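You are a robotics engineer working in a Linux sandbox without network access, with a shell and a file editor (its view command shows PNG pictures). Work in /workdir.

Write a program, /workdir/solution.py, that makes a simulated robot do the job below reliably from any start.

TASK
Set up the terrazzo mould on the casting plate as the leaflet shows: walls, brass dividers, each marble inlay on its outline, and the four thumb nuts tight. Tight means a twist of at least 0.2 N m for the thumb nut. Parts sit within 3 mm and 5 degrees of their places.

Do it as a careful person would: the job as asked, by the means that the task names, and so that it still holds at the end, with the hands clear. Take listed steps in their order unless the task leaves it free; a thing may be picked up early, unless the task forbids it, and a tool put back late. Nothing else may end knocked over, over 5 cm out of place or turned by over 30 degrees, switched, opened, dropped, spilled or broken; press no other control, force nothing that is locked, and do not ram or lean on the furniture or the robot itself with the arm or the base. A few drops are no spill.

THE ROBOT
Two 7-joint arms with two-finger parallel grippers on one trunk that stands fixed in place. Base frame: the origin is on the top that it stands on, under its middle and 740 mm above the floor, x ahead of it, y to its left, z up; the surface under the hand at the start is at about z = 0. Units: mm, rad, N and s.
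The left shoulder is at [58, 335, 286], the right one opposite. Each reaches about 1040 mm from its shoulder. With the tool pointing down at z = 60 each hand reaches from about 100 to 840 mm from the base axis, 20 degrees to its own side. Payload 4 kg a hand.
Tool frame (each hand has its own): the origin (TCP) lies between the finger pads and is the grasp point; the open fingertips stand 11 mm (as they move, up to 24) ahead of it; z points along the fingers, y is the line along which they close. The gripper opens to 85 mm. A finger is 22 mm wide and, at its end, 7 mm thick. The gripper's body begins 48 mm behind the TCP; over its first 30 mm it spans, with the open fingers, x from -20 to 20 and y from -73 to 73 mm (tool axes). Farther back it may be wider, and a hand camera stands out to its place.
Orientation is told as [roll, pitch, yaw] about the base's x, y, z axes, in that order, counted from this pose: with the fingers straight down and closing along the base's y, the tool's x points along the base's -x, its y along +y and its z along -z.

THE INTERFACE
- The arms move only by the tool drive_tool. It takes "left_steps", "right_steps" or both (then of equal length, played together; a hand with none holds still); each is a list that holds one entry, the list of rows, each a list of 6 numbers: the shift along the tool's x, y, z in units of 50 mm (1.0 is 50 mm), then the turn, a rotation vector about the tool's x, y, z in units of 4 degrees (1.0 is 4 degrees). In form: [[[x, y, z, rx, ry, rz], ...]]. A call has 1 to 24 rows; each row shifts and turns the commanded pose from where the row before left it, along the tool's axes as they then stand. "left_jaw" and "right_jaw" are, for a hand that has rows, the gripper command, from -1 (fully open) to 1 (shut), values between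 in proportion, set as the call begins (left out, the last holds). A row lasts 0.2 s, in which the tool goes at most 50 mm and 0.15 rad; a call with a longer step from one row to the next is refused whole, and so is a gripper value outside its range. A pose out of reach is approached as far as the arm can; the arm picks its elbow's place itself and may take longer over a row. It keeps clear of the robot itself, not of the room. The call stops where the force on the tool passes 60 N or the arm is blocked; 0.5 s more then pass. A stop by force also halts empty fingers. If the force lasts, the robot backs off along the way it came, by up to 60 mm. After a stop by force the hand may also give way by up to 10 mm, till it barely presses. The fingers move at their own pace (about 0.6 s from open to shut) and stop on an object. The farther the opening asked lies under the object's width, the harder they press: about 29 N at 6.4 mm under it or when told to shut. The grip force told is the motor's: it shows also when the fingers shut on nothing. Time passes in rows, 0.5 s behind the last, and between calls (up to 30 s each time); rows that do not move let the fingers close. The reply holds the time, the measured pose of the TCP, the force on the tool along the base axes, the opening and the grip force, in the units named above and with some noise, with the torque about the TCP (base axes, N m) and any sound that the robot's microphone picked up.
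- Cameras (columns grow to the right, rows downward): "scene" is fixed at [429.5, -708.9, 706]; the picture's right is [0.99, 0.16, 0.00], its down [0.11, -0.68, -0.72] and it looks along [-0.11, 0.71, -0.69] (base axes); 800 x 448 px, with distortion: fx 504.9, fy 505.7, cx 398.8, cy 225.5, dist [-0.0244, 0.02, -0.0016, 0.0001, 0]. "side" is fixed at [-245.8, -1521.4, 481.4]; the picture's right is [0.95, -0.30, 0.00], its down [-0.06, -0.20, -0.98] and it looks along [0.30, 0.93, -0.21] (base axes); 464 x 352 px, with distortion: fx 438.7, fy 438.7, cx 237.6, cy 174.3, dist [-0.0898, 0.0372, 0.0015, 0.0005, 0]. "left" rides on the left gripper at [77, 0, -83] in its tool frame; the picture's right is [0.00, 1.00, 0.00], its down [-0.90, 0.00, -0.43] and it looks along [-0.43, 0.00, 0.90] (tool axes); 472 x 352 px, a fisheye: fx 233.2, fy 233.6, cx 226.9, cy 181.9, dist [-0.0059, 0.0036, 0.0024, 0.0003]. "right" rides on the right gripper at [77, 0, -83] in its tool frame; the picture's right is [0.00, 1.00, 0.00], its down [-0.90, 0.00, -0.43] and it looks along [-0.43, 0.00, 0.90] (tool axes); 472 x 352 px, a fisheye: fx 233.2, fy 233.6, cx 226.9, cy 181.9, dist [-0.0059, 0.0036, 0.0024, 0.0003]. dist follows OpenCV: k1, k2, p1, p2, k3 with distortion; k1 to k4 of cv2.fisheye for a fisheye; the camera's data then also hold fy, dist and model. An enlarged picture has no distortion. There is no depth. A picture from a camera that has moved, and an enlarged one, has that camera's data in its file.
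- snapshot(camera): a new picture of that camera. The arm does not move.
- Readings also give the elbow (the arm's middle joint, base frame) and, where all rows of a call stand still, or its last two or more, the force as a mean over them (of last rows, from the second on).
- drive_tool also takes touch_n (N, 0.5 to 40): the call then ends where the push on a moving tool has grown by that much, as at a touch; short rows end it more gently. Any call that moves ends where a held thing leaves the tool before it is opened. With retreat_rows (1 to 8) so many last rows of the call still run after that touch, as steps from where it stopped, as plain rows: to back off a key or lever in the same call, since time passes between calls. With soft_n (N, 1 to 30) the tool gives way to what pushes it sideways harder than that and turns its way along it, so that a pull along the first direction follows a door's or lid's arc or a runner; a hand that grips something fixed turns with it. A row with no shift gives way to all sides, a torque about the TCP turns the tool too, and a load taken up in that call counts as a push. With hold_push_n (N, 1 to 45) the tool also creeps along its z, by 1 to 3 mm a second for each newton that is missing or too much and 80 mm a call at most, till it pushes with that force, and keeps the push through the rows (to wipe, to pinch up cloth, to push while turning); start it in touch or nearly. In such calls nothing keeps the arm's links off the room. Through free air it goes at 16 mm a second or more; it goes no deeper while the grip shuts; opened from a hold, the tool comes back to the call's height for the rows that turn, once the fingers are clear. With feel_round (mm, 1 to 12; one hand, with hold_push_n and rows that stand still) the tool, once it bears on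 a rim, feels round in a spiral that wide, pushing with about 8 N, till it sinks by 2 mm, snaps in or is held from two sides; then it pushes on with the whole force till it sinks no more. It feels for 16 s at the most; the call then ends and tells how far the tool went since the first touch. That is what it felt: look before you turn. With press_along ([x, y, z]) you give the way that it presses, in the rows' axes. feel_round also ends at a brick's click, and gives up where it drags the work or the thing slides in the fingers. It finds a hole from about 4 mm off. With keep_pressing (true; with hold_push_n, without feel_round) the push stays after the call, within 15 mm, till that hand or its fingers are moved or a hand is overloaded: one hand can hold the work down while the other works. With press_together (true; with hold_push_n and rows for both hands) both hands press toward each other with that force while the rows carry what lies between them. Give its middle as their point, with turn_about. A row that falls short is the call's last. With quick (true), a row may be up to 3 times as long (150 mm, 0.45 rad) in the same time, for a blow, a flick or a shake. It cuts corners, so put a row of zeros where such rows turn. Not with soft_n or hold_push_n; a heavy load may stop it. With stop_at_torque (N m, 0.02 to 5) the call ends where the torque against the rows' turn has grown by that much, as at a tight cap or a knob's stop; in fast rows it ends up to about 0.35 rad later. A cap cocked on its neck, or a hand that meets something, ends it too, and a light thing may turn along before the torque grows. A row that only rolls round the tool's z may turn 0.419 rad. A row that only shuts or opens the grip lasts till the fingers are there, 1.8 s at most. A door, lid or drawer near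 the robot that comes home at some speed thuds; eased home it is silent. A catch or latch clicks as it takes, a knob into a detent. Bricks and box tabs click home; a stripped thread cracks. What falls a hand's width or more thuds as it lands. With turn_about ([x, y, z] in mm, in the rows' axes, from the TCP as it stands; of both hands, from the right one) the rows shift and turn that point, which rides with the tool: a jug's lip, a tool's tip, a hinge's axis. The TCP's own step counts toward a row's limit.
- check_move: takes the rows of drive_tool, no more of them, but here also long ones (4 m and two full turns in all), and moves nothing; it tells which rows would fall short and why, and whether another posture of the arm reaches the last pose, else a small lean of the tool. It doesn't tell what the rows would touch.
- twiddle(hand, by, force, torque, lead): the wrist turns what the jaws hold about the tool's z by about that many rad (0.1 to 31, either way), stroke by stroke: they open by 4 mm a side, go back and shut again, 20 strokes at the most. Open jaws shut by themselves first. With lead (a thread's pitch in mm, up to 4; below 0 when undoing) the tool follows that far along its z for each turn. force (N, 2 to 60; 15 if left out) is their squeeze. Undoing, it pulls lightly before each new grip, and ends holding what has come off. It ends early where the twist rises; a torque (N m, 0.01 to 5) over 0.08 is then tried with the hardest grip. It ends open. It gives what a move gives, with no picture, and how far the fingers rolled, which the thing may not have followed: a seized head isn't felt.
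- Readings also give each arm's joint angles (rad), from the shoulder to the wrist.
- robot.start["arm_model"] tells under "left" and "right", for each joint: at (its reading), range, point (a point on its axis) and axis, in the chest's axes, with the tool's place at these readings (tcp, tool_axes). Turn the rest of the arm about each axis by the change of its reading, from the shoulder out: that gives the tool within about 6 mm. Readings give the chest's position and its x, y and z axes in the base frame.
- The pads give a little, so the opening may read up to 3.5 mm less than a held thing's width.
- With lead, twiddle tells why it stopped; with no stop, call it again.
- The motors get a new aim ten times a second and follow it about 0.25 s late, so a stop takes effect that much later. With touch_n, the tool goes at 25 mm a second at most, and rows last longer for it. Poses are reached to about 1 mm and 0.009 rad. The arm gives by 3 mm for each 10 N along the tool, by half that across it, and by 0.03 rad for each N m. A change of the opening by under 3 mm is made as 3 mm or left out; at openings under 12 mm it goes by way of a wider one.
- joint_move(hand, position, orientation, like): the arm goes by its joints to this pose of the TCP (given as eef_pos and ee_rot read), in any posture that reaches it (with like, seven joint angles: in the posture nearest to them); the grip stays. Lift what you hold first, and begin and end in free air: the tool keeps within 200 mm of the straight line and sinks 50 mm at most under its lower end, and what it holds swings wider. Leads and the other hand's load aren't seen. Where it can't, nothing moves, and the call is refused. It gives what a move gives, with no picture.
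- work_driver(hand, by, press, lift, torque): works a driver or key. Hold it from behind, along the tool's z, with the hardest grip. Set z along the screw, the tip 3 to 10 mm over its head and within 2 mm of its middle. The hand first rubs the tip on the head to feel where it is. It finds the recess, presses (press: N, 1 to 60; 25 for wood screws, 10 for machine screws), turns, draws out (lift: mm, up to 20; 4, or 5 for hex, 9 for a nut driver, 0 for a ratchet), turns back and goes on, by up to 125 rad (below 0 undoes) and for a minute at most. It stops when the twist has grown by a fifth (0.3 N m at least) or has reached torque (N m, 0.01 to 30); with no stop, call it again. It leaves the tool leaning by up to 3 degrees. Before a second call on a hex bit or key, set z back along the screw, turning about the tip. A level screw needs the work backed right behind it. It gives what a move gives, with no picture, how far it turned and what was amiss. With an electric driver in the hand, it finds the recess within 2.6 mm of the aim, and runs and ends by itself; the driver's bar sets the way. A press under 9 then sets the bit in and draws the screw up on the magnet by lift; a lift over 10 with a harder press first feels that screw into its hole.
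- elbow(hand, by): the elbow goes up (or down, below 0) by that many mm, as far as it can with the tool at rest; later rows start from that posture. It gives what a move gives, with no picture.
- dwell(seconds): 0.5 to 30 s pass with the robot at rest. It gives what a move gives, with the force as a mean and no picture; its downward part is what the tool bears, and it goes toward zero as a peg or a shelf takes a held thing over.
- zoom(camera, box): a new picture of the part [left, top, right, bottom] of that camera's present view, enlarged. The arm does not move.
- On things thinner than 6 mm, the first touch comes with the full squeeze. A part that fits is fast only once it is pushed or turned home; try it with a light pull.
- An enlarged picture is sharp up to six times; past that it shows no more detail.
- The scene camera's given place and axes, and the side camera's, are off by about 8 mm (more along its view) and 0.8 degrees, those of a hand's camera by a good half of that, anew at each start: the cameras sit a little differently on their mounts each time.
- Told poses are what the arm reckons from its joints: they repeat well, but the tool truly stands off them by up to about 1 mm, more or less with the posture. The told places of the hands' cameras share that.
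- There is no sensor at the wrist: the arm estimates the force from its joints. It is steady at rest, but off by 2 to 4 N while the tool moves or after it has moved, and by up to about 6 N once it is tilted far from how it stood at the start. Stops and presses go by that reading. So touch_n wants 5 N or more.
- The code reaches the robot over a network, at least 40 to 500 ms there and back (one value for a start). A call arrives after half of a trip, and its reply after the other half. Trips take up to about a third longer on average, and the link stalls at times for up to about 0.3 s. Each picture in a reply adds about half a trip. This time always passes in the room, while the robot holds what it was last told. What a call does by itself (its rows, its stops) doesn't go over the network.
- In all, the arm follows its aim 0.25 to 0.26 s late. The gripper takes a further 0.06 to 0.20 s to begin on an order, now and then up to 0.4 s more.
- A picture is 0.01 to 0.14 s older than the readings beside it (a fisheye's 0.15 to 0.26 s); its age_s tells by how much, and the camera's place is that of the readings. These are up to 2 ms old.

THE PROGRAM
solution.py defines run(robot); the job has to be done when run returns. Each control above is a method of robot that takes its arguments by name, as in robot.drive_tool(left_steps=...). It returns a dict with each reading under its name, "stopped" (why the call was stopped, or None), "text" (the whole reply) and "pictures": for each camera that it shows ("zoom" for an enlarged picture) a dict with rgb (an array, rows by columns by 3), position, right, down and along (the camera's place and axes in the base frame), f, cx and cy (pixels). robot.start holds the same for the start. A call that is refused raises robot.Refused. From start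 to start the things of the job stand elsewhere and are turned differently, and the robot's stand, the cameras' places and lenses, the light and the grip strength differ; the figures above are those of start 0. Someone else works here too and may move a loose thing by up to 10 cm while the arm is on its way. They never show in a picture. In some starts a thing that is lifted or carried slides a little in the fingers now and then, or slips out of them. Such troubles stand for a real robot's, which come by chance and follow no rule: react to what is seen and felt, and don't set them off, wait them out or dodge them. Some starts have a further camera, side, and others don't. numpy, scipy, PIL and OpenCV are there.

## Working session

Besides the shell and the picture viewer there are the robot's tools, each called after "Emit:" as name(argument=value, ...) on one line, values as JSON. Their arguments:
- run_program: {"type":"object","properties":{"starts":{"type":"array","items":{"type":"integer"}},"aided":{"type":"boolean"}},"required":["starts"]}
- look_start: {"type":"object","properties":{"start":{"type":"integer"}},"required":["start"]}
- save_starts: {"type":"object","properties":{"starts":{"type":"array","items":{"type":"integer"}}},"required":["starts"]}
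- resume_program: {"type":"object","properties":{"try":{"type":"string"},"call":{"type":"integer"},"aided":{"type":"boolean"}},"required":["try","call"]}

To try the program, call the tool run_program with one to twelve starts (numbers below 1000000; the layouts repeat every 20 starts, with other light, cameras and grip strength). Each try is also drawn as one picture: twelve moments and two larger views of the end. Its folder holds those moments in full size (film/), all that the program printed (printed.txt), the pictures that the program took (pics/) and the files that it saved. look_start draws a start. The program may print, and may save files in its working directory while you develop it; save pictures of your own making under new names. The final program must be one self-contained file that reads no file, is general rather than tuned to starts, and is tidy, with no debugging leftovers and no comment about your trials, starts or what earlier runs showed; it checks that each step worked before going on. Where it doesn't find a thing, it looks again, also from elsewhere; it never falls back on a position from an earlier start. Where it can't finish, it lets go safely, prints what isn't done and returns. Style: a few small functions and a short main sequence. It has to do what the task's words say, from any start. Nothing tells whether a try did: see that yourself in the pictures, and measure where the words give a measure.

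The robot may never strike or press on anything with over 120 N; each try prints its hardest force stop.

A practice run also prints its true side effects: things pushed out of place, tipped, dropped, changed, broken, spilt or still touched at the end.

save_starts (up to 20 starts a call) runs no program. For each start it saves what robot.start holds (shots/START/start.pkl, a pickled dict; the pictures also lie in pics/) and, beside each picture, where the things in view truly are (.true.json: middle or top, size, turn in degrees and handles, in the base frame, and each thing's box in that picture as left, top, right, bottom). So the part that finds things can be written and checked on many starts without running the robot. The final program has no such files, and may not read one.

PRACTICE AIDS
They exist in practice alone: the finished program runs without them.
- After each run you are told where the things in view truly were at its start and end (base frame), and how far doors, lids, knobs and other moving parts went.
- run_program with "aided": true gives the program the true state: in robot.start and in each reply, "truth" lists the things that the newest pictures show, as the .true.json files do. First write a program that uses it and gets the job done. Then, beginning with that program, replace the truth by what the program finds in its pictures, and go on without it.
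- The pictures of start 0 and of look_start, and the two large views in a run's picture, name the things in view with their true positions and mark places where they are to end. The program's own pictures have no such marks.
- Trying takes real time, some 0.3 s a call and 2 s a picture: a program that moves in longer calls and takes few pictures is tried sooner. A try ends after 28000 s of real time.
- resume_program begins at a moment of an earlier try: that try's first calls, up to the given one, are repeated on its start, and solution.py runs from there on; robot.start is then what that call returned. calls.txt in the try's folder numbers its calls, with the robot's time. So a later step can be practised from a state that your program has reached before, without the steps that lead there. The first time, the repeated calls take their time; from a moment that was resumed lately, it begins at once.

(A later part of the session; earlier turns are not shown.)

```bash
cd /workdir && ls -la . src runs && cat src/1_geometry.py src/2_things.py
```

```text
.:
total 62332
drwxr-xr-x  8 agent agent     4096 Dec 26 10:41 .
drwxr-xr-x 22 root  root      4096 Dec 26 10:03 ..
-rw-r--r--  1 agent agent     5220 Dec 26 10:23 ba.py
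-rw-r--r--  1 agent agent     2115 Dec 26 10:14 base.py
-rw-r--r--  1 agent agent     3564 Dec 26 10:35 collect_tail.py
-rw-r--r--  1 agent agent      941 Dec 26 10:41 off.py
drwxr-xr-x  2 agent agent     4096 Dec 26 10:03 pics
drwxr-xr-x 15 agent agent     4096 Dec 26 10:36 runs
drwxr-xr-x 22 agent agent     4096 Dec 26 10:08 shots
-rw-r--r--  1 agent agent     5276 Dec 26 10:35 solution.py
drwxr-xr-x  2 agent agent     4096 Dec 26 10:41 src
drwxr-xr-x  3 agent agent     4096 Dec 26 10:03 start0
-rw-r--r--  1 agent agent      482 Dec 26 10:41 t1.py
-rw-r--r--  1 agent agent     2721 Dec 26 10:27 u.py
drwxr-xr-x  2 agent agent     4096 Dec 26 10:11 v
-rw-r--r--  1 agent agent      332 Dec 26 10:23 x0.pkl
-rw-r--r--  1 agent agent 63747951 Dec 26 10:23 y0.pkl

runs:
total 60
drwxr-xr-x 15 agent agent 4096 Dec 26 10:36 .
drwxr-xr-x  8 agent agent 4096 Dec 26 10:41 ..
drwxr-xr-x  4 agent agent 4096 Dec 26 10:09 002_start0
drwxr-xr-x  4 agent agent 4096 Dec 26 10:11 003_start0
drwxr-xr-x  4 agent agent 4096 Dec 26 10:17 004_start0
drwxr-xr-x  4 agent agent 4096 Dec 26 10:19 005_start0
drwxr-xr-x  4 agent agent 4096 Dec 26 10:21 006_start0
drwxr-xr-x  4 agent agent 4096 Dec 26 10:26 007_start0
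drwxr-xr-x  4 agent agent 4096 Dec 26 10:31 008_start0
drwxr-xr-x  4 agent agent 4096 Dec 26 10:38 009_start21
drwxr-xr-x  4 agent agent 4096 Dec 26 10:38 009_start22
drwxr-xr-x  4 agent agent 4096 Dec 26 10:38 009_start27
drwxr-xr-x  4 agent agent 4096 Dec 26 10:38 009_start30
drwxr-xr-x  4 agent agent 4096 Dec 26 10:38 009_start35
drwxr-xr-x  4 agent agent 4096 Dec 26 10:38 009_start36

src:
total 32
drwxr-xr-x 2 agent agent  4096 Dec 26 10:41 .
drwxr-xr-x 8 agent agent  4096 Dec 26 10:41 ..
-rw-r--r-- 1 agent agent  1712 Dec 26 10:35 1_geometry.py
-rw-r--r-- 1 agent agent 10137 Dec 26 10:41 2_things.py
-rw-r--r-- 1 agent agent  7358 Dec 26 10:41 3_vision.py
"""Sets up the terrazzo mould: walls, dividers, inlays and thumb nuts, in the leaflet's order.

Lengths are in mm. A pose is a 4 x 4 matrix in the base frame. A thing's own frame has its
origin under its middle, x along its length and z up.
"""
import itertools
from dataclasses import dataclass, field

import cv2
import numpy as np
from scipy import ndimage, optimize
from scipy.spatial.transform import Rotation

PI = np.pi
DOWN = np.diag([1.0, -1.0, -1.0, 1.0])


# ---------------------------------------------------------------- geometry

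def frame(x=0.0, y=0.0, z=0.0, yaw=0.0):
    c, s = np.cos(yaw), np.sin(yaw)
    return np.array([[c, -s, 0, x], [s, c, 0, y], [0, 0, 1, z], [0, 0, 0, 1.0]])


def motion(twist):
    """The pose for a shift and a rotation vector."""
    pose = frame(*twist[:3])
    pose[:3, :3] = Rotation.from_rotvec(twist[3:]).as_matrix()
    return pose


def turn(axis, angle):
    return motion(np.eye(6)[3 + axis] * angle)


def between(a, b):
    """The shift and rotation vector from pose a to pose b, in a's axes."""
    step = inverse(a) @ b
    return np.r_[step[:3, 3], Rotation.from_matrix(step[:3, :3]).as_rotvec()]


def inverse(pose):
    return np.linalg.inv(pose)


def apply(pose, points):
    return np.asarray(points, float) @ pose[:3, :3].T + pose[:3, 3]


def heading(pose):
    return np.arctan2(pose[1, 0], pose[0, 0])


def wrap(angle, period=2 * PI):
    return (angle + period / 2) % period - period / 2


def norm(vectors):
    return np.linalg.norm(vectors, axis=-1)


def unit(vectors):
    return vectors / np.maximum(norm(vectors), 1e-9)[..., None]


def grid(*axes):
    return np.stack(np.meshgrid(*axes, indexing="ij"), -1).reshape(-1, len(axes))


# ---------------------------------------------------------------- solids

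@dataclass
class Solid:
    """A box with its middle at pose; its upright edges are rounded with radius `corner`."""
    pose: np.ndarray
    half: np.ndarray
    corner: float = 0.0

    def moved(self, pose):
        return Solid(pose @ self.pose, self.half, self.corner)

    def distance(self, points):
        out = np.abs(apply(inverse(self.pose), points)) - self.half
        flat = out[..., :2] + self.corner
        side = norm(np.maximum(flat, 0)) + np.minimum(flat.max(-1), 0) - self.corner
        both = np.stack([side, out[..., 2]], -1)
        return norm(np.maximum(both, 0)) + np.minimum(both.max(-1), 0)

    def hides(self, points, eye):
        start = apply(inverse(self.pose), eye)
        ray = apply(inverse(self.pose), points) - start + 1e-9
        a, b = (-self.half - start) / ray, (self.half - start) / ray
        enter, leave = np.minimum(a, b).max(-1), np.maximum(a, b).min(-1)
        return (enter < leave) & (enter > 0) & (enter < 1 - 1.5 / norm(ray))

    def skin(self, spacing):
        """Points all over the surface."""
        points = grid(*[np.linspace(-h, h, int(2 * h / spacing) + 2) for h in self.half])
        points = points[(np.abs(points) > self.half - 1e-6).any(1)]
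        core = np.clip(points[:, :2], self.corner - self.half[:2], self.half[:2] - self.corner)
        bulge = points[:, :2] - core
        points[:, :2] = core + unit(bulge) * np.minimum(norm(bulge), self.corner)[:, None]
        return apply(self.pose, points)


def box(xs, ys, zs, corner=0.0):
    ends = np.array([xs, ys, zs], float)
    return Solid(frame(*ends.mean(1)), np.abs(ends[:, 1] - ends[:, 0]) / 2, corner)


def post(radius, bottom, top, x=0.0, y=0.0):
    return box((x - radius, x + radius), (y - radius, y + radius), (bottom, top), radius)


def clearance(points, solids):
    """The least distance from any of the points to any of the solids, up to 60."""
    points = points.reshape(-1, 3)
    least = 60.0
    for solid in solids:
        near = points[norm(points - solid.pose[:3, 3]) < norm(solid.half) + least]
        least = solid.distance(near).min(initial=least)
    return least


def tip_reach(gap):
    """How far the fingertips stand ahead of the TCP at this opening."""
    return 11 + 0.93 * (np.sqrt(57.1 ** 2 - (gap / 2 - 4.9) ** 2) - 43)


def hand_solids(gap):
    """The fingers (first six), the gripper's body and its cameras, in the tool frame."""
    tip, solids = tip_reach(gap), []
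    for side in (1, -1):
        for width, inner, outer, zs in ((11, 0, 7, (tip - 41, tip)), (8, 7, 13, (tip - 41, tip - 7)),
                                        (20, 0, 31, (-45, tip - 41))):
            solids.append(box((-width, width), side * (gap / 2 + np.array([inner, outer])), zs))
    return solids + [box((-20, 20), (-73, 73), (-92, -45)), box((-52, 38), (-42, 42), (-120, -80), 25),
                     box((58, 98), (-18, 18), (-118, -78)), box((35, 78), (-46, 46), (-170, -130)),
                     post(44, -310, -120)]


# ---------------------------------------------------------------- what the things look like

def ngon(sides, radius, x=0.0, y=0.0):
    angles = np.arange(sides) * 2 * PI / sides
    return np.c_[x + radius * np.cos(angles), y + radius * np.sin(angles)]


def oblong(length, width, slots=(), depth=0.0):
    """An outline, anticlockwise, with slots (middle, width) cut into its +y side."""
    x, y = length / 2, width / 2
    corners = [(-x, y), (-x, -y), (x, -y), (x, y)]
    for middle, wide in sorted(slots, reverse=True):
        a, b = middle + wide / 2, middle - wide / 2
        corners += [(a, y), (a, y - depth), (b, y - depth), (b, y)]
    return np.array(corners, float)


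def edge(a, b, faces=((0, 0, 1), (0, 0, 1)), style=0, spacing=2.5):
    """Samples along an edge, a row each: point, direction, the two faces' normals and the style.

    Style 0 is a step in colour, 1 a printed line, 2 an edge that shows only in silhouette.
    """
    a, b = np.array(a, float), np.array(b, float)
    count = max(1, int(norm(b - a) / spacing))
    shares = (np.arange(count) + 1.0) / (count + 1)
    return np.array([np.r_[a + (b - a) * t, unit(b - a), faces[0], faces[1], style] for t in shares])


def sides_of(outline):
    for a, b in zip(outline, np.roll(outline, -1, 0)):
        yield a, b, np.r_[unit(b - a)[::-1] * [1, -1], 0]


def marks(outline, z, style=0, up=1):
    faces = [(0, 0, up)] * 2
    return np.vstack([edge([*a, z], [*b, z], faces, style) for a, b, _ in sides_of(outline)])


def prism(outline, bottom, top, spacing=2.5):
    sides, rows = list(sides_of(outline)), []
    for (a, b, out), (_, _, before) in zip(sides, sides[-1:] + sides):
        fine = spacing if norm(b - a) > 15 or len(outline) > 28 else 1.2
        rows += [edge([*a, top], [*b, top], [out, (0, 0, 1)], 0, fine),
                 edge([*a, bottom], [*b, bottom], [out, (0, 0, -1)], 0, 2 * fine),
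                 edge([*a, bottom], [*a, top], [out, before], 2, 3)]
    return np.vstack(rows)


def notches(places, half_width, ys, z, up=1):
    return np.vstack([edge((x + side * half_width, ys[0], z), (x + side * half_width, ys[1], z), [(0, 0, up)] * 2, 0, 0.7)
                      for x in places for side in (1, -1)])


@dataclass(eq=False)
class Kind:
    name: str
    colour: str
    outline: np.ndarray          # of the top face
    height: float
    symmetry: int                # turns about z that leave it alike; 0 for a round thing
    count: int
    edges: np.ndarray = None
    solids: list = None

    def __post_init__(self):
        self.half = np.r_[self.outline.max(0), self.height / 2]
        if self.edges is None:
            self.edges = prism(self.outline, 0, self.height)
        if self.solids is None:
            corner = {0: self.half[0], 6: 11}.get(self.symmetry, 0)
            self.solids = [Solid(frame(z=self.height / 2), self.half, corner)]


def side_wall():
    outline = oblong(306, 24, [(x, 6) for x in (-58, 0, 58)] + [(-121, 13.4), (121, 13.4)], 5)
    holes = [marks(ngon(20, 4.5, x), z, up=up) for x in (-139, 139) for z, up in ((28, 1), (0, -1))]
    lips = [notches((-58, 0, 58), 1.9, (7, 12), 25.5), notches((-121, 121), 5.5, (7, 12), 25.5)]
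    return Kind("side wall", "white", outline, 28, 1, 2, np.vstack([prism(outline, 0, 28, 4), *holes, *lips]))


def end_wall():
    outline = oblong(123, 10, [(0, 6)], 4)
    return Kind("end wall", "orange", outline, 28, 1, 2, np.vstack([prism(outline, 0, 28), notches([0], 1.9, (1, 5), 25.5)]))


def divider(name, length, count, top_notches=()):
    ends = notches([0], length / 2 - 1, (-1.5, 1.5), 24)
    cuts = [notches(top_notches, half, (-1.5, 1.5), z) for half, z in ((3, 24), (1.9, 21.5)) if top_notches]
    outline = oblong(length, 3)
    return Kind(name, "brass", outline, 24, 2, count, np.vstack([prism(outline, 0, 23.9), ends, *cuts]))


def nut():
    head = ngon(32, 14)
    edges = np.vstack([prism(head, 8, 19.7), marks(ngon(24, 4.3), 20)])
    return Kind("thumb nut", "brass", head, 20, 0, 4, edges)


def plate():
    shapes = {"hexagon": ngon(6, 17.05), "round": ngon(32, 14.95), "square": ngon(4, 18.9)}
    lines = [marks(shapes[kind.name.split()[-2]] + pose[:2, 3], 0, style=1) for kind, pose in INLAY_PLACES]
    tips = [marks(ngon(16, 3.1, x, y), STUD) for x, y in STUDS]
    outline = oblong(326, 196)
    solids = [box((-163, 163), (-98, 98), (-PLATE_TOP, 0))] + [post(4, 0, STUD, x, y) for x, y in STUDS]
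    return Kind("plate", "white", outline, 0, 2, 1, np.vstack(lines + tips + [marks(outline - np.sign(outline) / 2, 0)[::2]]), solids)


def leaflet():
    """A sheet on a stand; its frame lies under the middle of the foot edge, with y to the back."""
    lean = frame(z=2) @ turn(0, np.radians(60))
    corners = apply(lean, [(-212, 304, 0), (-212, 0, 0), (212, 0, 0), (212, 304, 0)])
    edges = np.vstack([edge(a, b, [lean[:3, 2]] * 2, spacing=6) for a, b in zip(corners, corners[1:])])
    solids = [box((-214, 214), (0, 306), (-6, 0)).moved(lean), box((-214, 214), (40, 200), (0, 65)),
              box((-214, 214), (90, 200), (0, 150)), box((-2000, 2000), (205, 400), (0, 2000))]
    return Kind("leaflet", "white", oblong(424, 4), 2, 1, 1, edges, solids)


PLATE_TOP, STUD = 16.0, 41.0
STUDS = [(x, y) for y in (70, -70) for x in (139, -139)]
SIDE_WALL, END_WALL, NUT = side_wall(), end_wall(), nut()
LONG_DIVIDER, SHORT_DIVIDER = divider("long divider", 238, 1, (-58, 0, 58)), divider("short divider", 123, 3)
BLACK = Kind("black hexagon inlay", "black", ngon(6, 15), 24, 6, 2)
BLUE = Kind("blue round inlay", "blue", ngon(32, 13), 24, 0, 2)
RED = Kind("red square inlay", "red", oblong(24, 24), 24, 4, 2)
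GREEN = Kind("green round inlay", "green", ngon(32, 13), 24, 0, 2)
INLAYS = [BLACK, BLUE, RED, GREEN]

# The leaflet's plan in the plate's frame: x runs to the reader's right, y away from the reader.
HALF_TURNS = (frame(), frame(yaw=PI))
INLAY_PLACES = [(kind, half @ frame(x, 29, 0, PI / 4 * (kind is RED)))
                for kind, x in zip(INLAYS, (-87, -29, 29, 87)) for half in HALF_TURNS]
STEPS = [[(SIDE_WALL, half @ frame(y=-70)) for half in HALF_TURNS],
         [(END_WALL, half @ frame(x=121, yaw=PI / 2)) for half in HALF_TURNS],
         [(LONG_DIVIDER, frame())],
         [(SHORT_DIVIDER, frame(x=x, yaw=PI / 2)) for x in (-58, 0, 58)],
         INLAY_PLACES,
         [(NUT, frame(x, y, 28)) for x, y in STUDS]]
PARTS = [SIDE_WALL, END_WALL, LONG_DIVIDER, SHORT_DIVIDER, *INLAYS, NUT]

PLATE, LEAFLET = plate(), leaflet()
JAR = Kind("jar", "black", ngon(32, 37), 95, 0, 1)
RACK = Kind("rack", "green", oblong(164, 120), 6, 2, 1,
            solids=[box((-82, 82), (-60, 60), (0, 6))] + [box((-82, 82), (y - 8, y + 8), (0, 18)) for y in (-50, 50)])
TABLE = box((-2000, 2000), (-2000, 2000), (-100, 0))
TRUNK = [post(49, 0, 60), box((-130, 62), (-32, 32), (0, 120)), box((-200, 20), (-22, 22), (0, 700))]


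@dataclass(eq=False)
class Thing:
    kind: Kind
    pose: np.ndarray
    score: float = 1.0

    @property
    def solids(self):
        return [solid.moved(self.pose) for solid in self.kind.solids]
```

```bash
cd /workdir && cat src/3_vision.py && cat off.py t1.py collect_tail.py u.py
```

```text
# ---------------------------------------------------------------- pictures and fitting

@dataclass
class Camera:
    """What is learnt about a hand's camera: its offset from the told place, and its colour cast."""
    offset: np.ndarray = field(default_factory=frame)
    balance: np.ndarray = field(default_factory=lambda: np.ones(3))


def told_pose(picture):
    pose = np.eye(4)
    pose[:3] = np.c_[picture["right"], picture["down"], picture["along"], picture["position"]]
    return pose


class View:
    """An enlarged picture, with the solids of the hand that stand in its way."""

    def __init__(self, picture, camera, hand):
        self.camera, self.hand, self.told = camera, hand, told_pose(picture)
        self.focal, self.centre = picture["f"], np.array([picture["cx"], picture["cy"]])
        rgb = picture["rgb"].astype(np.float32)
        self.rgb = cv2.GaussianBlur(rgb * (170 / np.percentile(rgb.mean(2), 70)), (0, 0), 0.9)
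        self.size = np.array(rgb.shape[1::-1])
        self.maps = None

    @property
    def pose(self):
        return self.told @ self.camera.offset

    def pixels(self, points):
        local = apply(inverse(self.pose), points)
        return local[..., :2] / np.maximum(local[..., 2:], 1.0) * self.focal + self.centre

    def sees(self, points, solids=()):
        pixels = self.pixels(points)
        seen = ((pixels > 3) & (pixels < self.size - 4)).all(-1)
        for solid in [*self.hand, *solids]:
            seen[seen] = ~solid.hides(points[seen], self.pose[:3, 3])
        return seen

    def sample(self, pixels, image=None):
        pixels = pixels.astype(np.float32)
        return cv2.remap(self.rgb if image is None else image, pixels[..., 0], pixels[..., 1], cv2.INTER_CUBIC,
                         borderMode=cv2.BORDER_REPLICATE)

    def edge_maps(self):
        """How much each pixel looks like a step, in eight directions, and like a dark line."""
        if self.maps is None:
            gy, gx = np.gradient(self.rgb, axis=(0, 1))
            steps = np.array([norm(gx * np.cos(a) + gy * np.sin(a)) for a in np.arange(8) * PI / 8], np.float32)
            steps = np.maximum(steps - 0.7 * np.roll(steps, 4, 0), 0)
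            line = cv2.morphologyEx(self.rgb.mean(2), cv2.MORPH_BLACKHAT, np.ones((9, 9), np.uint8))
            self.maps = np.array([cv2.GaussianBlur(m / (m + 12), (0, 0), 1.0) for m in [*steps, line]])
        return self.maps


class Trace:
    """A model's edges as they should lie in one view, and how they move with the model."""

    def __init__(self, view, edges, pose, solids):
        eye = apply(inverse(pose), view.pose[:3, 3])
        ray = unit(eye - edges[:, :3])
        first, second = (ray * edges[:, 6:9]).sum(1), (ray * edges[:, 9:12]).sum(1)
        facing = np.where(edges[:, 12] == 2, first * second < 0, np.maximum(first, second) > 0.12)
        edges = edges[facing & (norm(np.cross(ray, edges[:, 3:6])) > 0.2)]
        edges = edges[view.sees(apply(pose, edges[:, :3]), solids)]
        self.view, self.points, self.line = view, edges[:, :3], edges[:, 12] == 1
        self.pixels = self.project(pose)
        self.normal = unit(view.pixels(apply(pose, self.points + edges[:, 3:6] * 0.1)) - self.pixels)[:, ::-1] * [1, -1]
        self.flow = np.stack([(self.project(pose @ motion(d * 1e-4)) - self.pixels) * 1e4 for d in np.eye(6)], -1)

    def project(self, pose):
        return self.view.pixels(apply(pose, self.points))

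    def rate(self, twists, stride):
        """The edge strength under the model for each of many trial motions."""
        maps, pick = self.view.edge_maps(), slice(None, None, stride)
        direction = np.round(np.arctan2(self.normal[pick, 1], self.normal[pick, 0]) * 8 / PI).astype(int) % 8
        layer = np.where(self.line[pick], 8, direction)[:, None]
        u, v = [np.clip(self.pixels[pick, k, None] + self.flow[pick, k] @ twists.T + 0.5, 0, self.view.size[k] - 1).astype(np.int32)
                for k in (0, 1)]
        return maps[layer, v, u].sum(0)

    def peaks(self):
        """Across each sample: where the picture has edges (in pixels) and how clear they are."""
        offsets = np.arange(-6, 6.1, 0.5)
        across = self.pixels[:, None] + offsets[:, None] * self.normal[:, None]
        along = self.normal[:, None, ::-1] * [1, -1]
        colours = np.mean([self.view.sample(across + k * along) for k in (-1, 0, 1)], 0)
        grey = colours.mean(2)
        step = norm(colours[:, 2:] - colours[:, :-2])[:, 2:-2]
        dark = np.minimum(grey[:, 6:], grey[:, :-6]).clip(None, 255) * 0 + grey[:, 6:] + grey[:, :-6] - 2 * grey[:, 3:-3]
        response = np.where(self.line[:, None], dark, step)
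        a, b, c = response[:, :-2], response[:, 1:-1], response[:, 2:]
        is_peak = (b > a) & (b >= c) & (b > 0)
        where = offsets[4:-4] + 0.25 * (a - c) / np.where(is_peak, a - 2 * b + c, np.inf)
        return where, np.where(is_peak, b ** 2 / (b ** 2 + 7.0 ** 2), 0)


def traces_of(views, edges, pose, solids):
    traces = [Trace(view, edges, pose, solids) for view in views]
    return [trace for trace in traces if len(trace.points) >= 6]


def search(traces, slack):
    """The best of a grid of motions, each within its slack."""
    speed = np.percentile(norm(np.vstack([t.flow for t in traces]).transpose(0, 2, 1)), 80, axis=0)
    pitch = 2.0
    while np.prod(2 * (slack * speed // pitch) + 1) > 25000:
        pitch *= 1.1
    twists = grid(*[np.arange(-n, n + 1) * pitch / s for n, s in zip(slack * speed // pitch, speed)])
    stride = sum(len(t.points) for t in traces) // 250 + 1
    rating = sum(trace.rate(twists, stride) for trace in traces)
    return twists[np.argmax(rating * (1 - 0.02 * ((twists / (slack + 1e-9)) ** 2).sum(1)))]


def refine(traces, slack, strayed, widths):
    """The motion that draws the model onto the nearest edges, and each sample's support."""
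    slope = np.vstack([(t.flow * t.normal[..., None]).sum(1) for t in traces])
    where, clear = [np.vstack(part) for part in zip(*[t.peaks() for t in traces])]
    prior, twist = 12 / (slack + 1e-7) ** 2, np.zeros(6)
    for width in widths:
        match = clear * np.exp(-0.5 * ((where - (slope @ twist)[:, None]) / width) ** 2)
        share = match / (match.sum(1, keepdims=True) + 0.3)
        twist = np.linalg.solve(slope.T @ (slope * share.sum(1)[:, None]) + np.diag(prior * 0.1),
                                slope.T @ (share * where).sum(1) - prior * 0.1 * strayed)
    return twist, (clear * (np.abs(where - (slope @ twist)[:, None]) < 1.2)).max(1)


def fit(views, kind, guess, slack, solids=()):
    """The thing of this kind near the guess; slack bounds its shift and turn in its own axes.

    Its score is the share of its visible edges that the pictures bear out.
    """
    slack = np.array(slack, float) * [1, 1, 1, 1, 1, kind.symmetry > 0]
    traces = traces_of(views, kind.edges, guess, solids)
    if not traces:
        return Thing(kind, guess, 0.0)
    pose, support = guess @ motion(search(traces, slack)), [0.0]
    for widths in ((2, 1.7, 1.4, 1.2), (1.2, 1, 0.8, 0.8)):
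        traces = traces_of(views, kind.edges, pose, solids)
        if traces:
            twist, support = refine(traces, slack, between(guess, pose), widths)
            pose = pose @ motion(twist)
    return Thing(kind, pose, np.sum(support) / (len(support) + 4))
import glob,pickle,time,json,sys
exec(''.join(open(f).read() for f in sorted(glob.glob('/workdir/src/[1-7]_*.py'))))
from u import grid as mosaic
np.set_printoptions(precision=3,suppress=True,linewidth=170)
def draw(view,things,solids=(),scale=1):
    im=np.clip(view.rgb,0,255).astype(np.uint8)[...,::-1].copy()
    if scale!=1: im=cv2.resize(im,None,fx=scale,fy=scale,interpolation=cv2.INTER_CUBIC)
    for t in things:
        tr=Trace(view,t.kind.edges,t.pose,solids)
        if len(tr.points)==0: continue
        w,c=tr.peaks(); s=(c*(abs(w)<1.2)).max(1)
        for p,k in zip((tr.pixels+.5)*scale-.5,s): cv2.circle(im,tuple(np.round(p).astype(int)),0 if scale<1.5 else 1,(0,255,0) if k>.5 else (255,0,255),-1)
    return im
def views_of(pics,cams): return [View(p,cams[p['hand']],[s.moved(p['tcp']) for s in hand_solids(85)]) for p in pics]
def pp(T): return np.r_[T[:3,3],np.degrees(Rotation.from_matrix(T[:3,:3]).as_euler('xyz'))]
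from off import *
D=[pickle.load(open(f,'rb')) for f in sorted(glob.glob('runs/009_*/D.pkl'))]
ims=[]
for d in D[:3]:
    cams={'left':Camera(),'right':Camera()}
    V=views_of(d['cal'],cams); g=frame(*d['plate'],-PI/2)
    for v in V[::2]:
        t0=time.time(); t=fit([v],PLATE,g,[14,14,14,0.02,0.02,0.04]); print(pp(t.pose),round(t.score,2),round(time.time()-t0,2))
    ims.append(draw(V[4],[fit([V[4]],PLATE,g,[14,14,14,0.02,0.02,0.04])]))
cv2.imwrite('v/a.png',mosaic(ims,3))

import pickle, sys, time
WRIST=310
class Arm:
    readings={}
    def __init__(s,robot,name):
        s.robot,s.name=robot,name; Arm.readings=dict(robot.start)
        m=robot.start['arm_model'][name]; s.foot=np.array(m['point'][0][:2]); s.sense=np.sign(m['axis'][6][2]); s.side=np.sign(s.foot[1])
        c=s.lens=robot.start['pictures'][name]; T=np.eye(4); T[:3]=np.c_[c['right'],c['down'],c['along'],c['position']]; s.cam=inverse(s.pose)@T
    @property
    def pose(s):
        p=frame(*Arm.readings[s.name+'_eef_pos']); p[:3,:3]=Rotation.from_euler('xyz',Arm.readings[s.name+'_ee_rot']).as_matrix()@np.diag([-1,1,-1]); return p
    def polar(s,pose):
        w=apply(pose,[0,0,-WRIST])[:2]-s.foot; az=np.arctan2(w[1],w[0]); L=frame(yaw=-az)@pose
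        ax=np.cross([0,0,-1],L[:3,2]); lean=unit(ax)*np.arccos(np.clip(-L[2,2],-1,1))
        return np.r_[norm(w),az,pose[2,3],heading(motion(np.r_[0,0,0,-lean])@L),lean[:2]]
    def unpolar(s,v):
        r,az,z,psi,a,b=v; p=frame(yaw=az)@motion([0,0,0,a,b,0])@frame(yaw=psi)@DOWN
        p[:2,3]=s.foot+r*np.array([np.cos(az),np.sin(az)])+WRIST*p[:2,2]; p[2,3]=z; return p
    def go(s,goal):
        a,b=s.polar(s.pose),s.polar(goal); q7=s.sense*Arm.readings[s.name+'_joint angles'][6]; a[3]=q7+wrap(a[3]-q7); d=abs(b-a)
        n=int(1+max(norm([d[0],d[1]*max(a[0],b[0]),d[2]])/38+norm(d[4:])*8,(abs(b[1]+b[3]-a[1]-a[3])+norm(d[4:]))/.13))
        P=[s.pose]+[s.unpolar(a+(b-a)*t) for t in np.linspace(0,1,n+1)[1:]]
        rows=[list(between(p,q)/[50,50,50,.0698,.0698,.0698]) for p,q in zip(P,P[1:])]+[[0]*6]
        for i in range(0,len(rows),24): Arm.readings=s.robot.drive_tool(**{s.name+'_steps':[rows[i:i+24]]})
        print(s.name,np.round(between(s.pose,goal),3),Arm.readings[s.name+'_joint angles'],Arm.readings['stopped'])
    def zoom(s,pts):
        v=apply(inverse(s.pose@s.cam),pts); r=norm(v[:,:2]); u=unit(v[:,:2])*np.arctan2(r,v[:,2])[:,None]*s.lens['f']+[s.lens['cx'],s.lens['cy']]
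        return s.box(np.r_[u.min(0),u.max(0)])
    def box(s,b):
        z=dict(s.robot.zoom(camera=s.name,box=[int(x) for x in np.clip(b,0,[472,352]*2)])['pictures']['zoom']); z['hand']=s.name; z['tcp']=s.pose; z['q']=Arm.readings[s.name+'_joint angles']; return z
def run(robot):
    so=sys.stdout; sys.stdout=open('log.txt','w'); t0=time.time()
    T=[x for x in robot.start['truth'] if x['name']=='short divider']
    P=np.array([T[0]['centre'][0],max(t['centre'][1] for t in T)+270,16])
    arms=[Arm(robot,'left'),Arm(robot,'right')]; D={'survey':[],'cal':[],'truth':robot.start['truth'],'plate':P,'start':{k:v for k,v in robot.start.items() if k!='pictures'}}
    park=lambda a:a.go(frame(270,a.side*570,320,a.side*PI/2)@DOWN)
    first=sorted(arms,key=lambda a:-a.side*a.pose[1,3])
    park(first[0])
    for a in first[::-1]:
        for x,y in ((400,0),(340,240),(380,480)):
            a.go(frame(x,a.side*y,320,a.side*PI/2)@DOWN)
            for b in ([50,45,240,235],[214,45,404,235]): D['survey'].append(a.box(b))
        park(a)
    for a in arms:
        az=np.arctan2(*(P[:2]-a.foot)[::-1])
        for psi,h in ((2.3,200),(.8,200),(-.8,200),(-2.3,200),(-1.57,110),(1.57,110)):
            a.go(frame(P[0],P[1],h,az+psi)@frame(-20)@DOWN); D['cal'].append(a.zoom(P+grid([-55,55],[-110,110],[0])))
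        a.go(frame(P[0],P[1],200,az+1.57)@DOWN)
        if a.name=='right':
            a.go(frame(P[0],P[1]-80,250,2.9)@DOWN); D['leaf']=a.zoom(P+grid([175,230],[-300,0],[30]))
        park(a)
    pickle.dump(D,open('D.pkl','wb')); print(time.time()-t0)
    sys.stdout.close(); sys.stdout=so
import cv2,numpy as np,pickle,glob,json
def stitch(ps,f=None,rot=False):
    f=f or np.mean([p['f'] for p in ps])
    lo=np.min([[-p['cx']/p['f'],-p['cy']/p['f']] for p in ps],0);hi=np.max([[(p['rgb'].shape[1]-p['cx'])/p['f'],(p['rgb'].shape[0]-p['cy'])/p['f']] for p in ps],0)
    W,H=((hi-lo)*f).astype(int); out=np.zeros((H,W,3),np.uint8)
    for p in ps:
        s=f/p['f'];M=np.array([[s,0,-p['cx']*s-lo[0]*f],[0,s,-p['cy']*s-lo[1]*f]])
        cv2.warpAffine(p['rgb'],M,(W,H),out,borderMode=cv2.BORDER_TRANSPARENT)
    out=out[...,::-1]
    return out[::-1,::-1].copy() if rot else out.copy()
def grid(ims,n,size=None):
    h=max(i.shape[0] for i in ims);w=max(i.shape[1] for i in ims)
    ims=[cv2.copyMakeBorder(i if i.ndim==3 else cv2.cvtColor(i,cv2.COLOR_GRAY2BGR),0,h-i.shape[0],0,w-i.shape[1],0) for i in ims]
    while len(ims)%n: ims.append(np.zeros_like(ims[0]))
    g=np.vstack([np.hstack(ims[i:i+n]) for i in range(0,len(ims),n)])
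    if size and g.shape[1]>size: g=cv2.resize(g,None,fx=size/g.shape[1],fy=size/g.shape[1],interpolation=cv2.INTER_AREA)
    return g
def axes(p): return np.c_[p['right'],p['down'],p['along']]
def proj(p,X):
    v=(np.asarray(X,float)-p['position'])@axes(p)
    return v[...,:2]/v[...,2:]*p['f']+[p['cx'],p['cy']]
def ortho(p,x0,x1,y0,y1,z,s):
    # image rows = -x, cols = -y (as seen from the robot)
    xs=np.arange(x1,x0,-1/s); ys=np.arange(y1,y0,-1/s)
    X=np.stack(np.broadcast_arrays(xs[:,None],ys[None],z),-1)
    u=proj(p,X).astype(np.float32)
    return cv2.remap(p['rgb'],u[...,0],u[...,1],cv2.INTER_LINEAR)[...,::-1].copy()
from scipy.spatial.transform import Rotation as Rot
np.set_printoptions(precision=3,suppress=True,linewidth=150)
def corr(p,m):
    q=dict(p);A=axes(p);q['position']=p['position']+A@m[:3];A=A@Rot.from_rotvec(m[3:6]).as_matrix()
    q['right'],q['down'],q['along']=A.T;return q
def plane(p,o,e1,e2,a,b,s,step=5):
    us=np.arange(a[0],a[1],1/s); vs=np.arange(b[1],b[0],-1/s)
    X=np.array(o)+us[None,:,None]*np.array(e1)+vs[:,None,None]*np.array(e2)
    u=proj(p,X).astype(np.float32); im=cv2.remap(p['rgb'],u[...,0],u[...,1],cv2.INTER_CUBIC)[...,::-1].copy()
    for x in range(int(np.ceil(a[0])),int(a[1])):
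        c=int(round((x-a[0])*s)); cv2.line(im,(c,0),(c,10 if x%step==0 else 4),(255,0,0))
        if x%step==0:
            cv2.putText(im,str(x),(c-8,22),0,.35,(255,0,0))
            for y in range(int(np.ceil(b[0]/step))*step,int(b[1]),step): cv2.circle(im,(c,int(round((b[1]-y)*s))),1,(255,0,0),-1)
    for y in range(int(np.ceil(b[0])),int(b[1])):
        c=int(round((b[1]-y)*s)); cv2.line(im,(0,c),(10 if y%step==0 else 4,c),(255,0,0))
        if y%step==0: cv2.putText(im,str(y),(11,c+4),0,.35,(255,0,0))
    return im
```

View /workdir/start0/pics/000_scene.png

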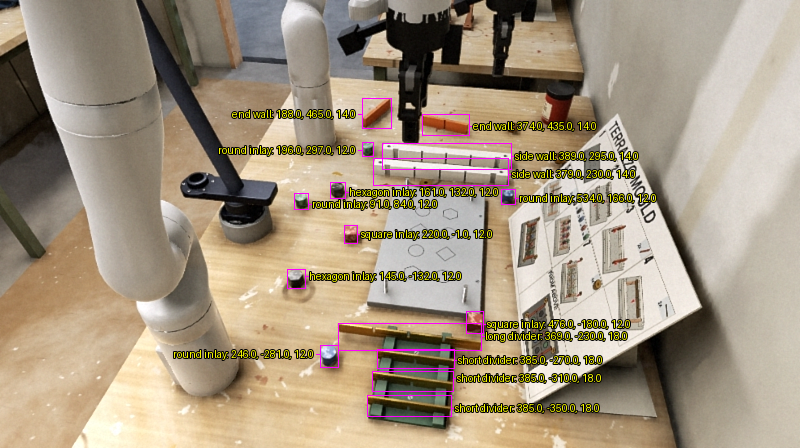

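```bash
cd /workdir && cat > t2.py <<'E'
from off import *
D=[pickle.load(open(f,'rb')) for f in sorted(glob.glob('runs/009_*/D.pkl'))]
d=D[0]
cv2.imwrite('v/a.png',mosaic([p['rgb'][...,::-1] for p in d['survey']],4,1600))
cv2.imwrite('v/b.png',mosaic([p['rgb'][...,::-1] for p in d['cal']]+[d['leaf']['rgb'][...,::-1]],5,1800))
for t in d['truth']: print({k:v for k,v in t.items() if k!='box'})
print(nproc:=__import__('os').cpu_count())
E
python t2.py; ls shots/0 shots/0/pics; nproc; free -g
```

```text
{'name': 'side wall', 'centre': [372.0, 234.0, 14.0], 'size': [306.0, 24.0, 28.0], 'yaw': 178.0, 'tilt': 0, 'foot_top_z': [0.0, 28.0]}
{'name': 'end wall', 'centre': [499.0, 127.0, 14.0], 'size': [123.0, 10.0, 28.0], 'yaw': 98.0, 'tilt': 0, 'foot_top_z': [0.0, 28.0]}
{'name': 'side wall', 'centre': [383.0, 299.0, 14.0], 'size': [306.0, 24.0, 28.0], 'yaw': 179.0, 'tilt': 0, 'foot_top_z': [0.0, 28.0]}
{'name': 'end wall', 'centre': [528.0, 448.0, 14.0], 'size': [123.0, 10.0, 28.0], 'yaw': 91.0, 'tilt': 0, 'foot_top_z': [0.0, 28.0]}
{'name': 'long divider', 'centre': [337.0, -202.0, 12.0], 'size': [238.0, 3.0, 24.0], 'yaw': 17.0, 'tilt': 0, 'foot_top_z': [0.0, 24.0]}
{'name': 'short divider', 'centre': [385.0, -270.0, 18.0], 'size': [123.0, 3.0, 24.0], 'yaw': 0.0, 'tilt': 0, 'foot_top_z': [6.0, 30.0]}
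{'name': 'short divider', 'centre': [385.0, -310.0, 18.0], 'size': [123.0, 3.0, 24.0], 'yaw': 0.0, 'tilt': 0, 'foot_top_z': [6.0, 30.0]}
{'name': 'short divider', 'centre': [385.0, -350.0, 18.0], 'size': [123.0, 3.0, 24.0], 'yaw': 0.0, 'tilt': 0, 'foot_top_z': [6.0, 30.0]}
{'name': 'round inlay', 'centre': [201.0, -314.0, 12.0], 'size': [26.0, 26.0, 24.0], 'yaw': -75.0, 'tilt': 0, 'foot_top_z': [0.0, 24.0]}
{'name': 'round inlay', 'centre': [146.0, -142.0, 12.0], 'size': [26.0, 26.0, 24.0], 'yaw': 48.0, 'tilt': 0, 'foot_top_z': [0.0, 24.0]}
{'name': 'square inlay', 'centre': [262.0, -290.0, 12.0], 'size': [24.0, 24.0, 24.0], 'yaw': 8.0, 'tilt': 0, 'foot_top_z': [0.0, 24.0]}
{'name': 'square inlay', 'centre': [382.0, -473.0, 12.0], 'size': [24.0, 24.0, 24.0], 'yaw': -56.0, 'tilt': 0, 'foot_top_z': [0.0, 24.0]}
{'name': 'round inlay', 'centre': [107.0, 13.0, 12.0], 'size': [26.0, 26.0, 24.0], 'yaw': -172.0, 'tilt': 0, 'foot_top_z': [0.0, 24.0]}
{'name': 'round inlay', 'centre': [180.0, -30.0, 12.0], 'size': [26.0, 26.0, 24.0], 'yaw': -170.0, 'tilt': 0, 'foot_top_z': [0.0, 24.0]}
{'name': 'hexagon inlay', 'centre': [205.0, 361.0, 12.0], 'size': [30.0, 26.0, 24.0], 'yaw': -38.0, 'tilt': 0, 'foot_top_z': [0.0, 24.0]}
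{'name': 'hexagon inlay', 'centre': [167.0, 97.0, 12.0], 'size': [30.0, 26.0, 24.0], 'yaw': 15.0, 'tilt': 0, 'foot_top_z': [0.0, 24.0]}
2
shots/0:
pics
start.pkl

shots/0/pics:
000_left.json
000_left.png
000_left.true.json
000_right.json
000_right.png
000_right.true.json
000_scene.json
000_scene.png
000_scene.true.json
000_side.json
000_side.png
000_side.true.json
2
               total        used        free      shared  buff/cache   available
Mem:               3           0           3           0           0           3
Swap:              0           0           0
```

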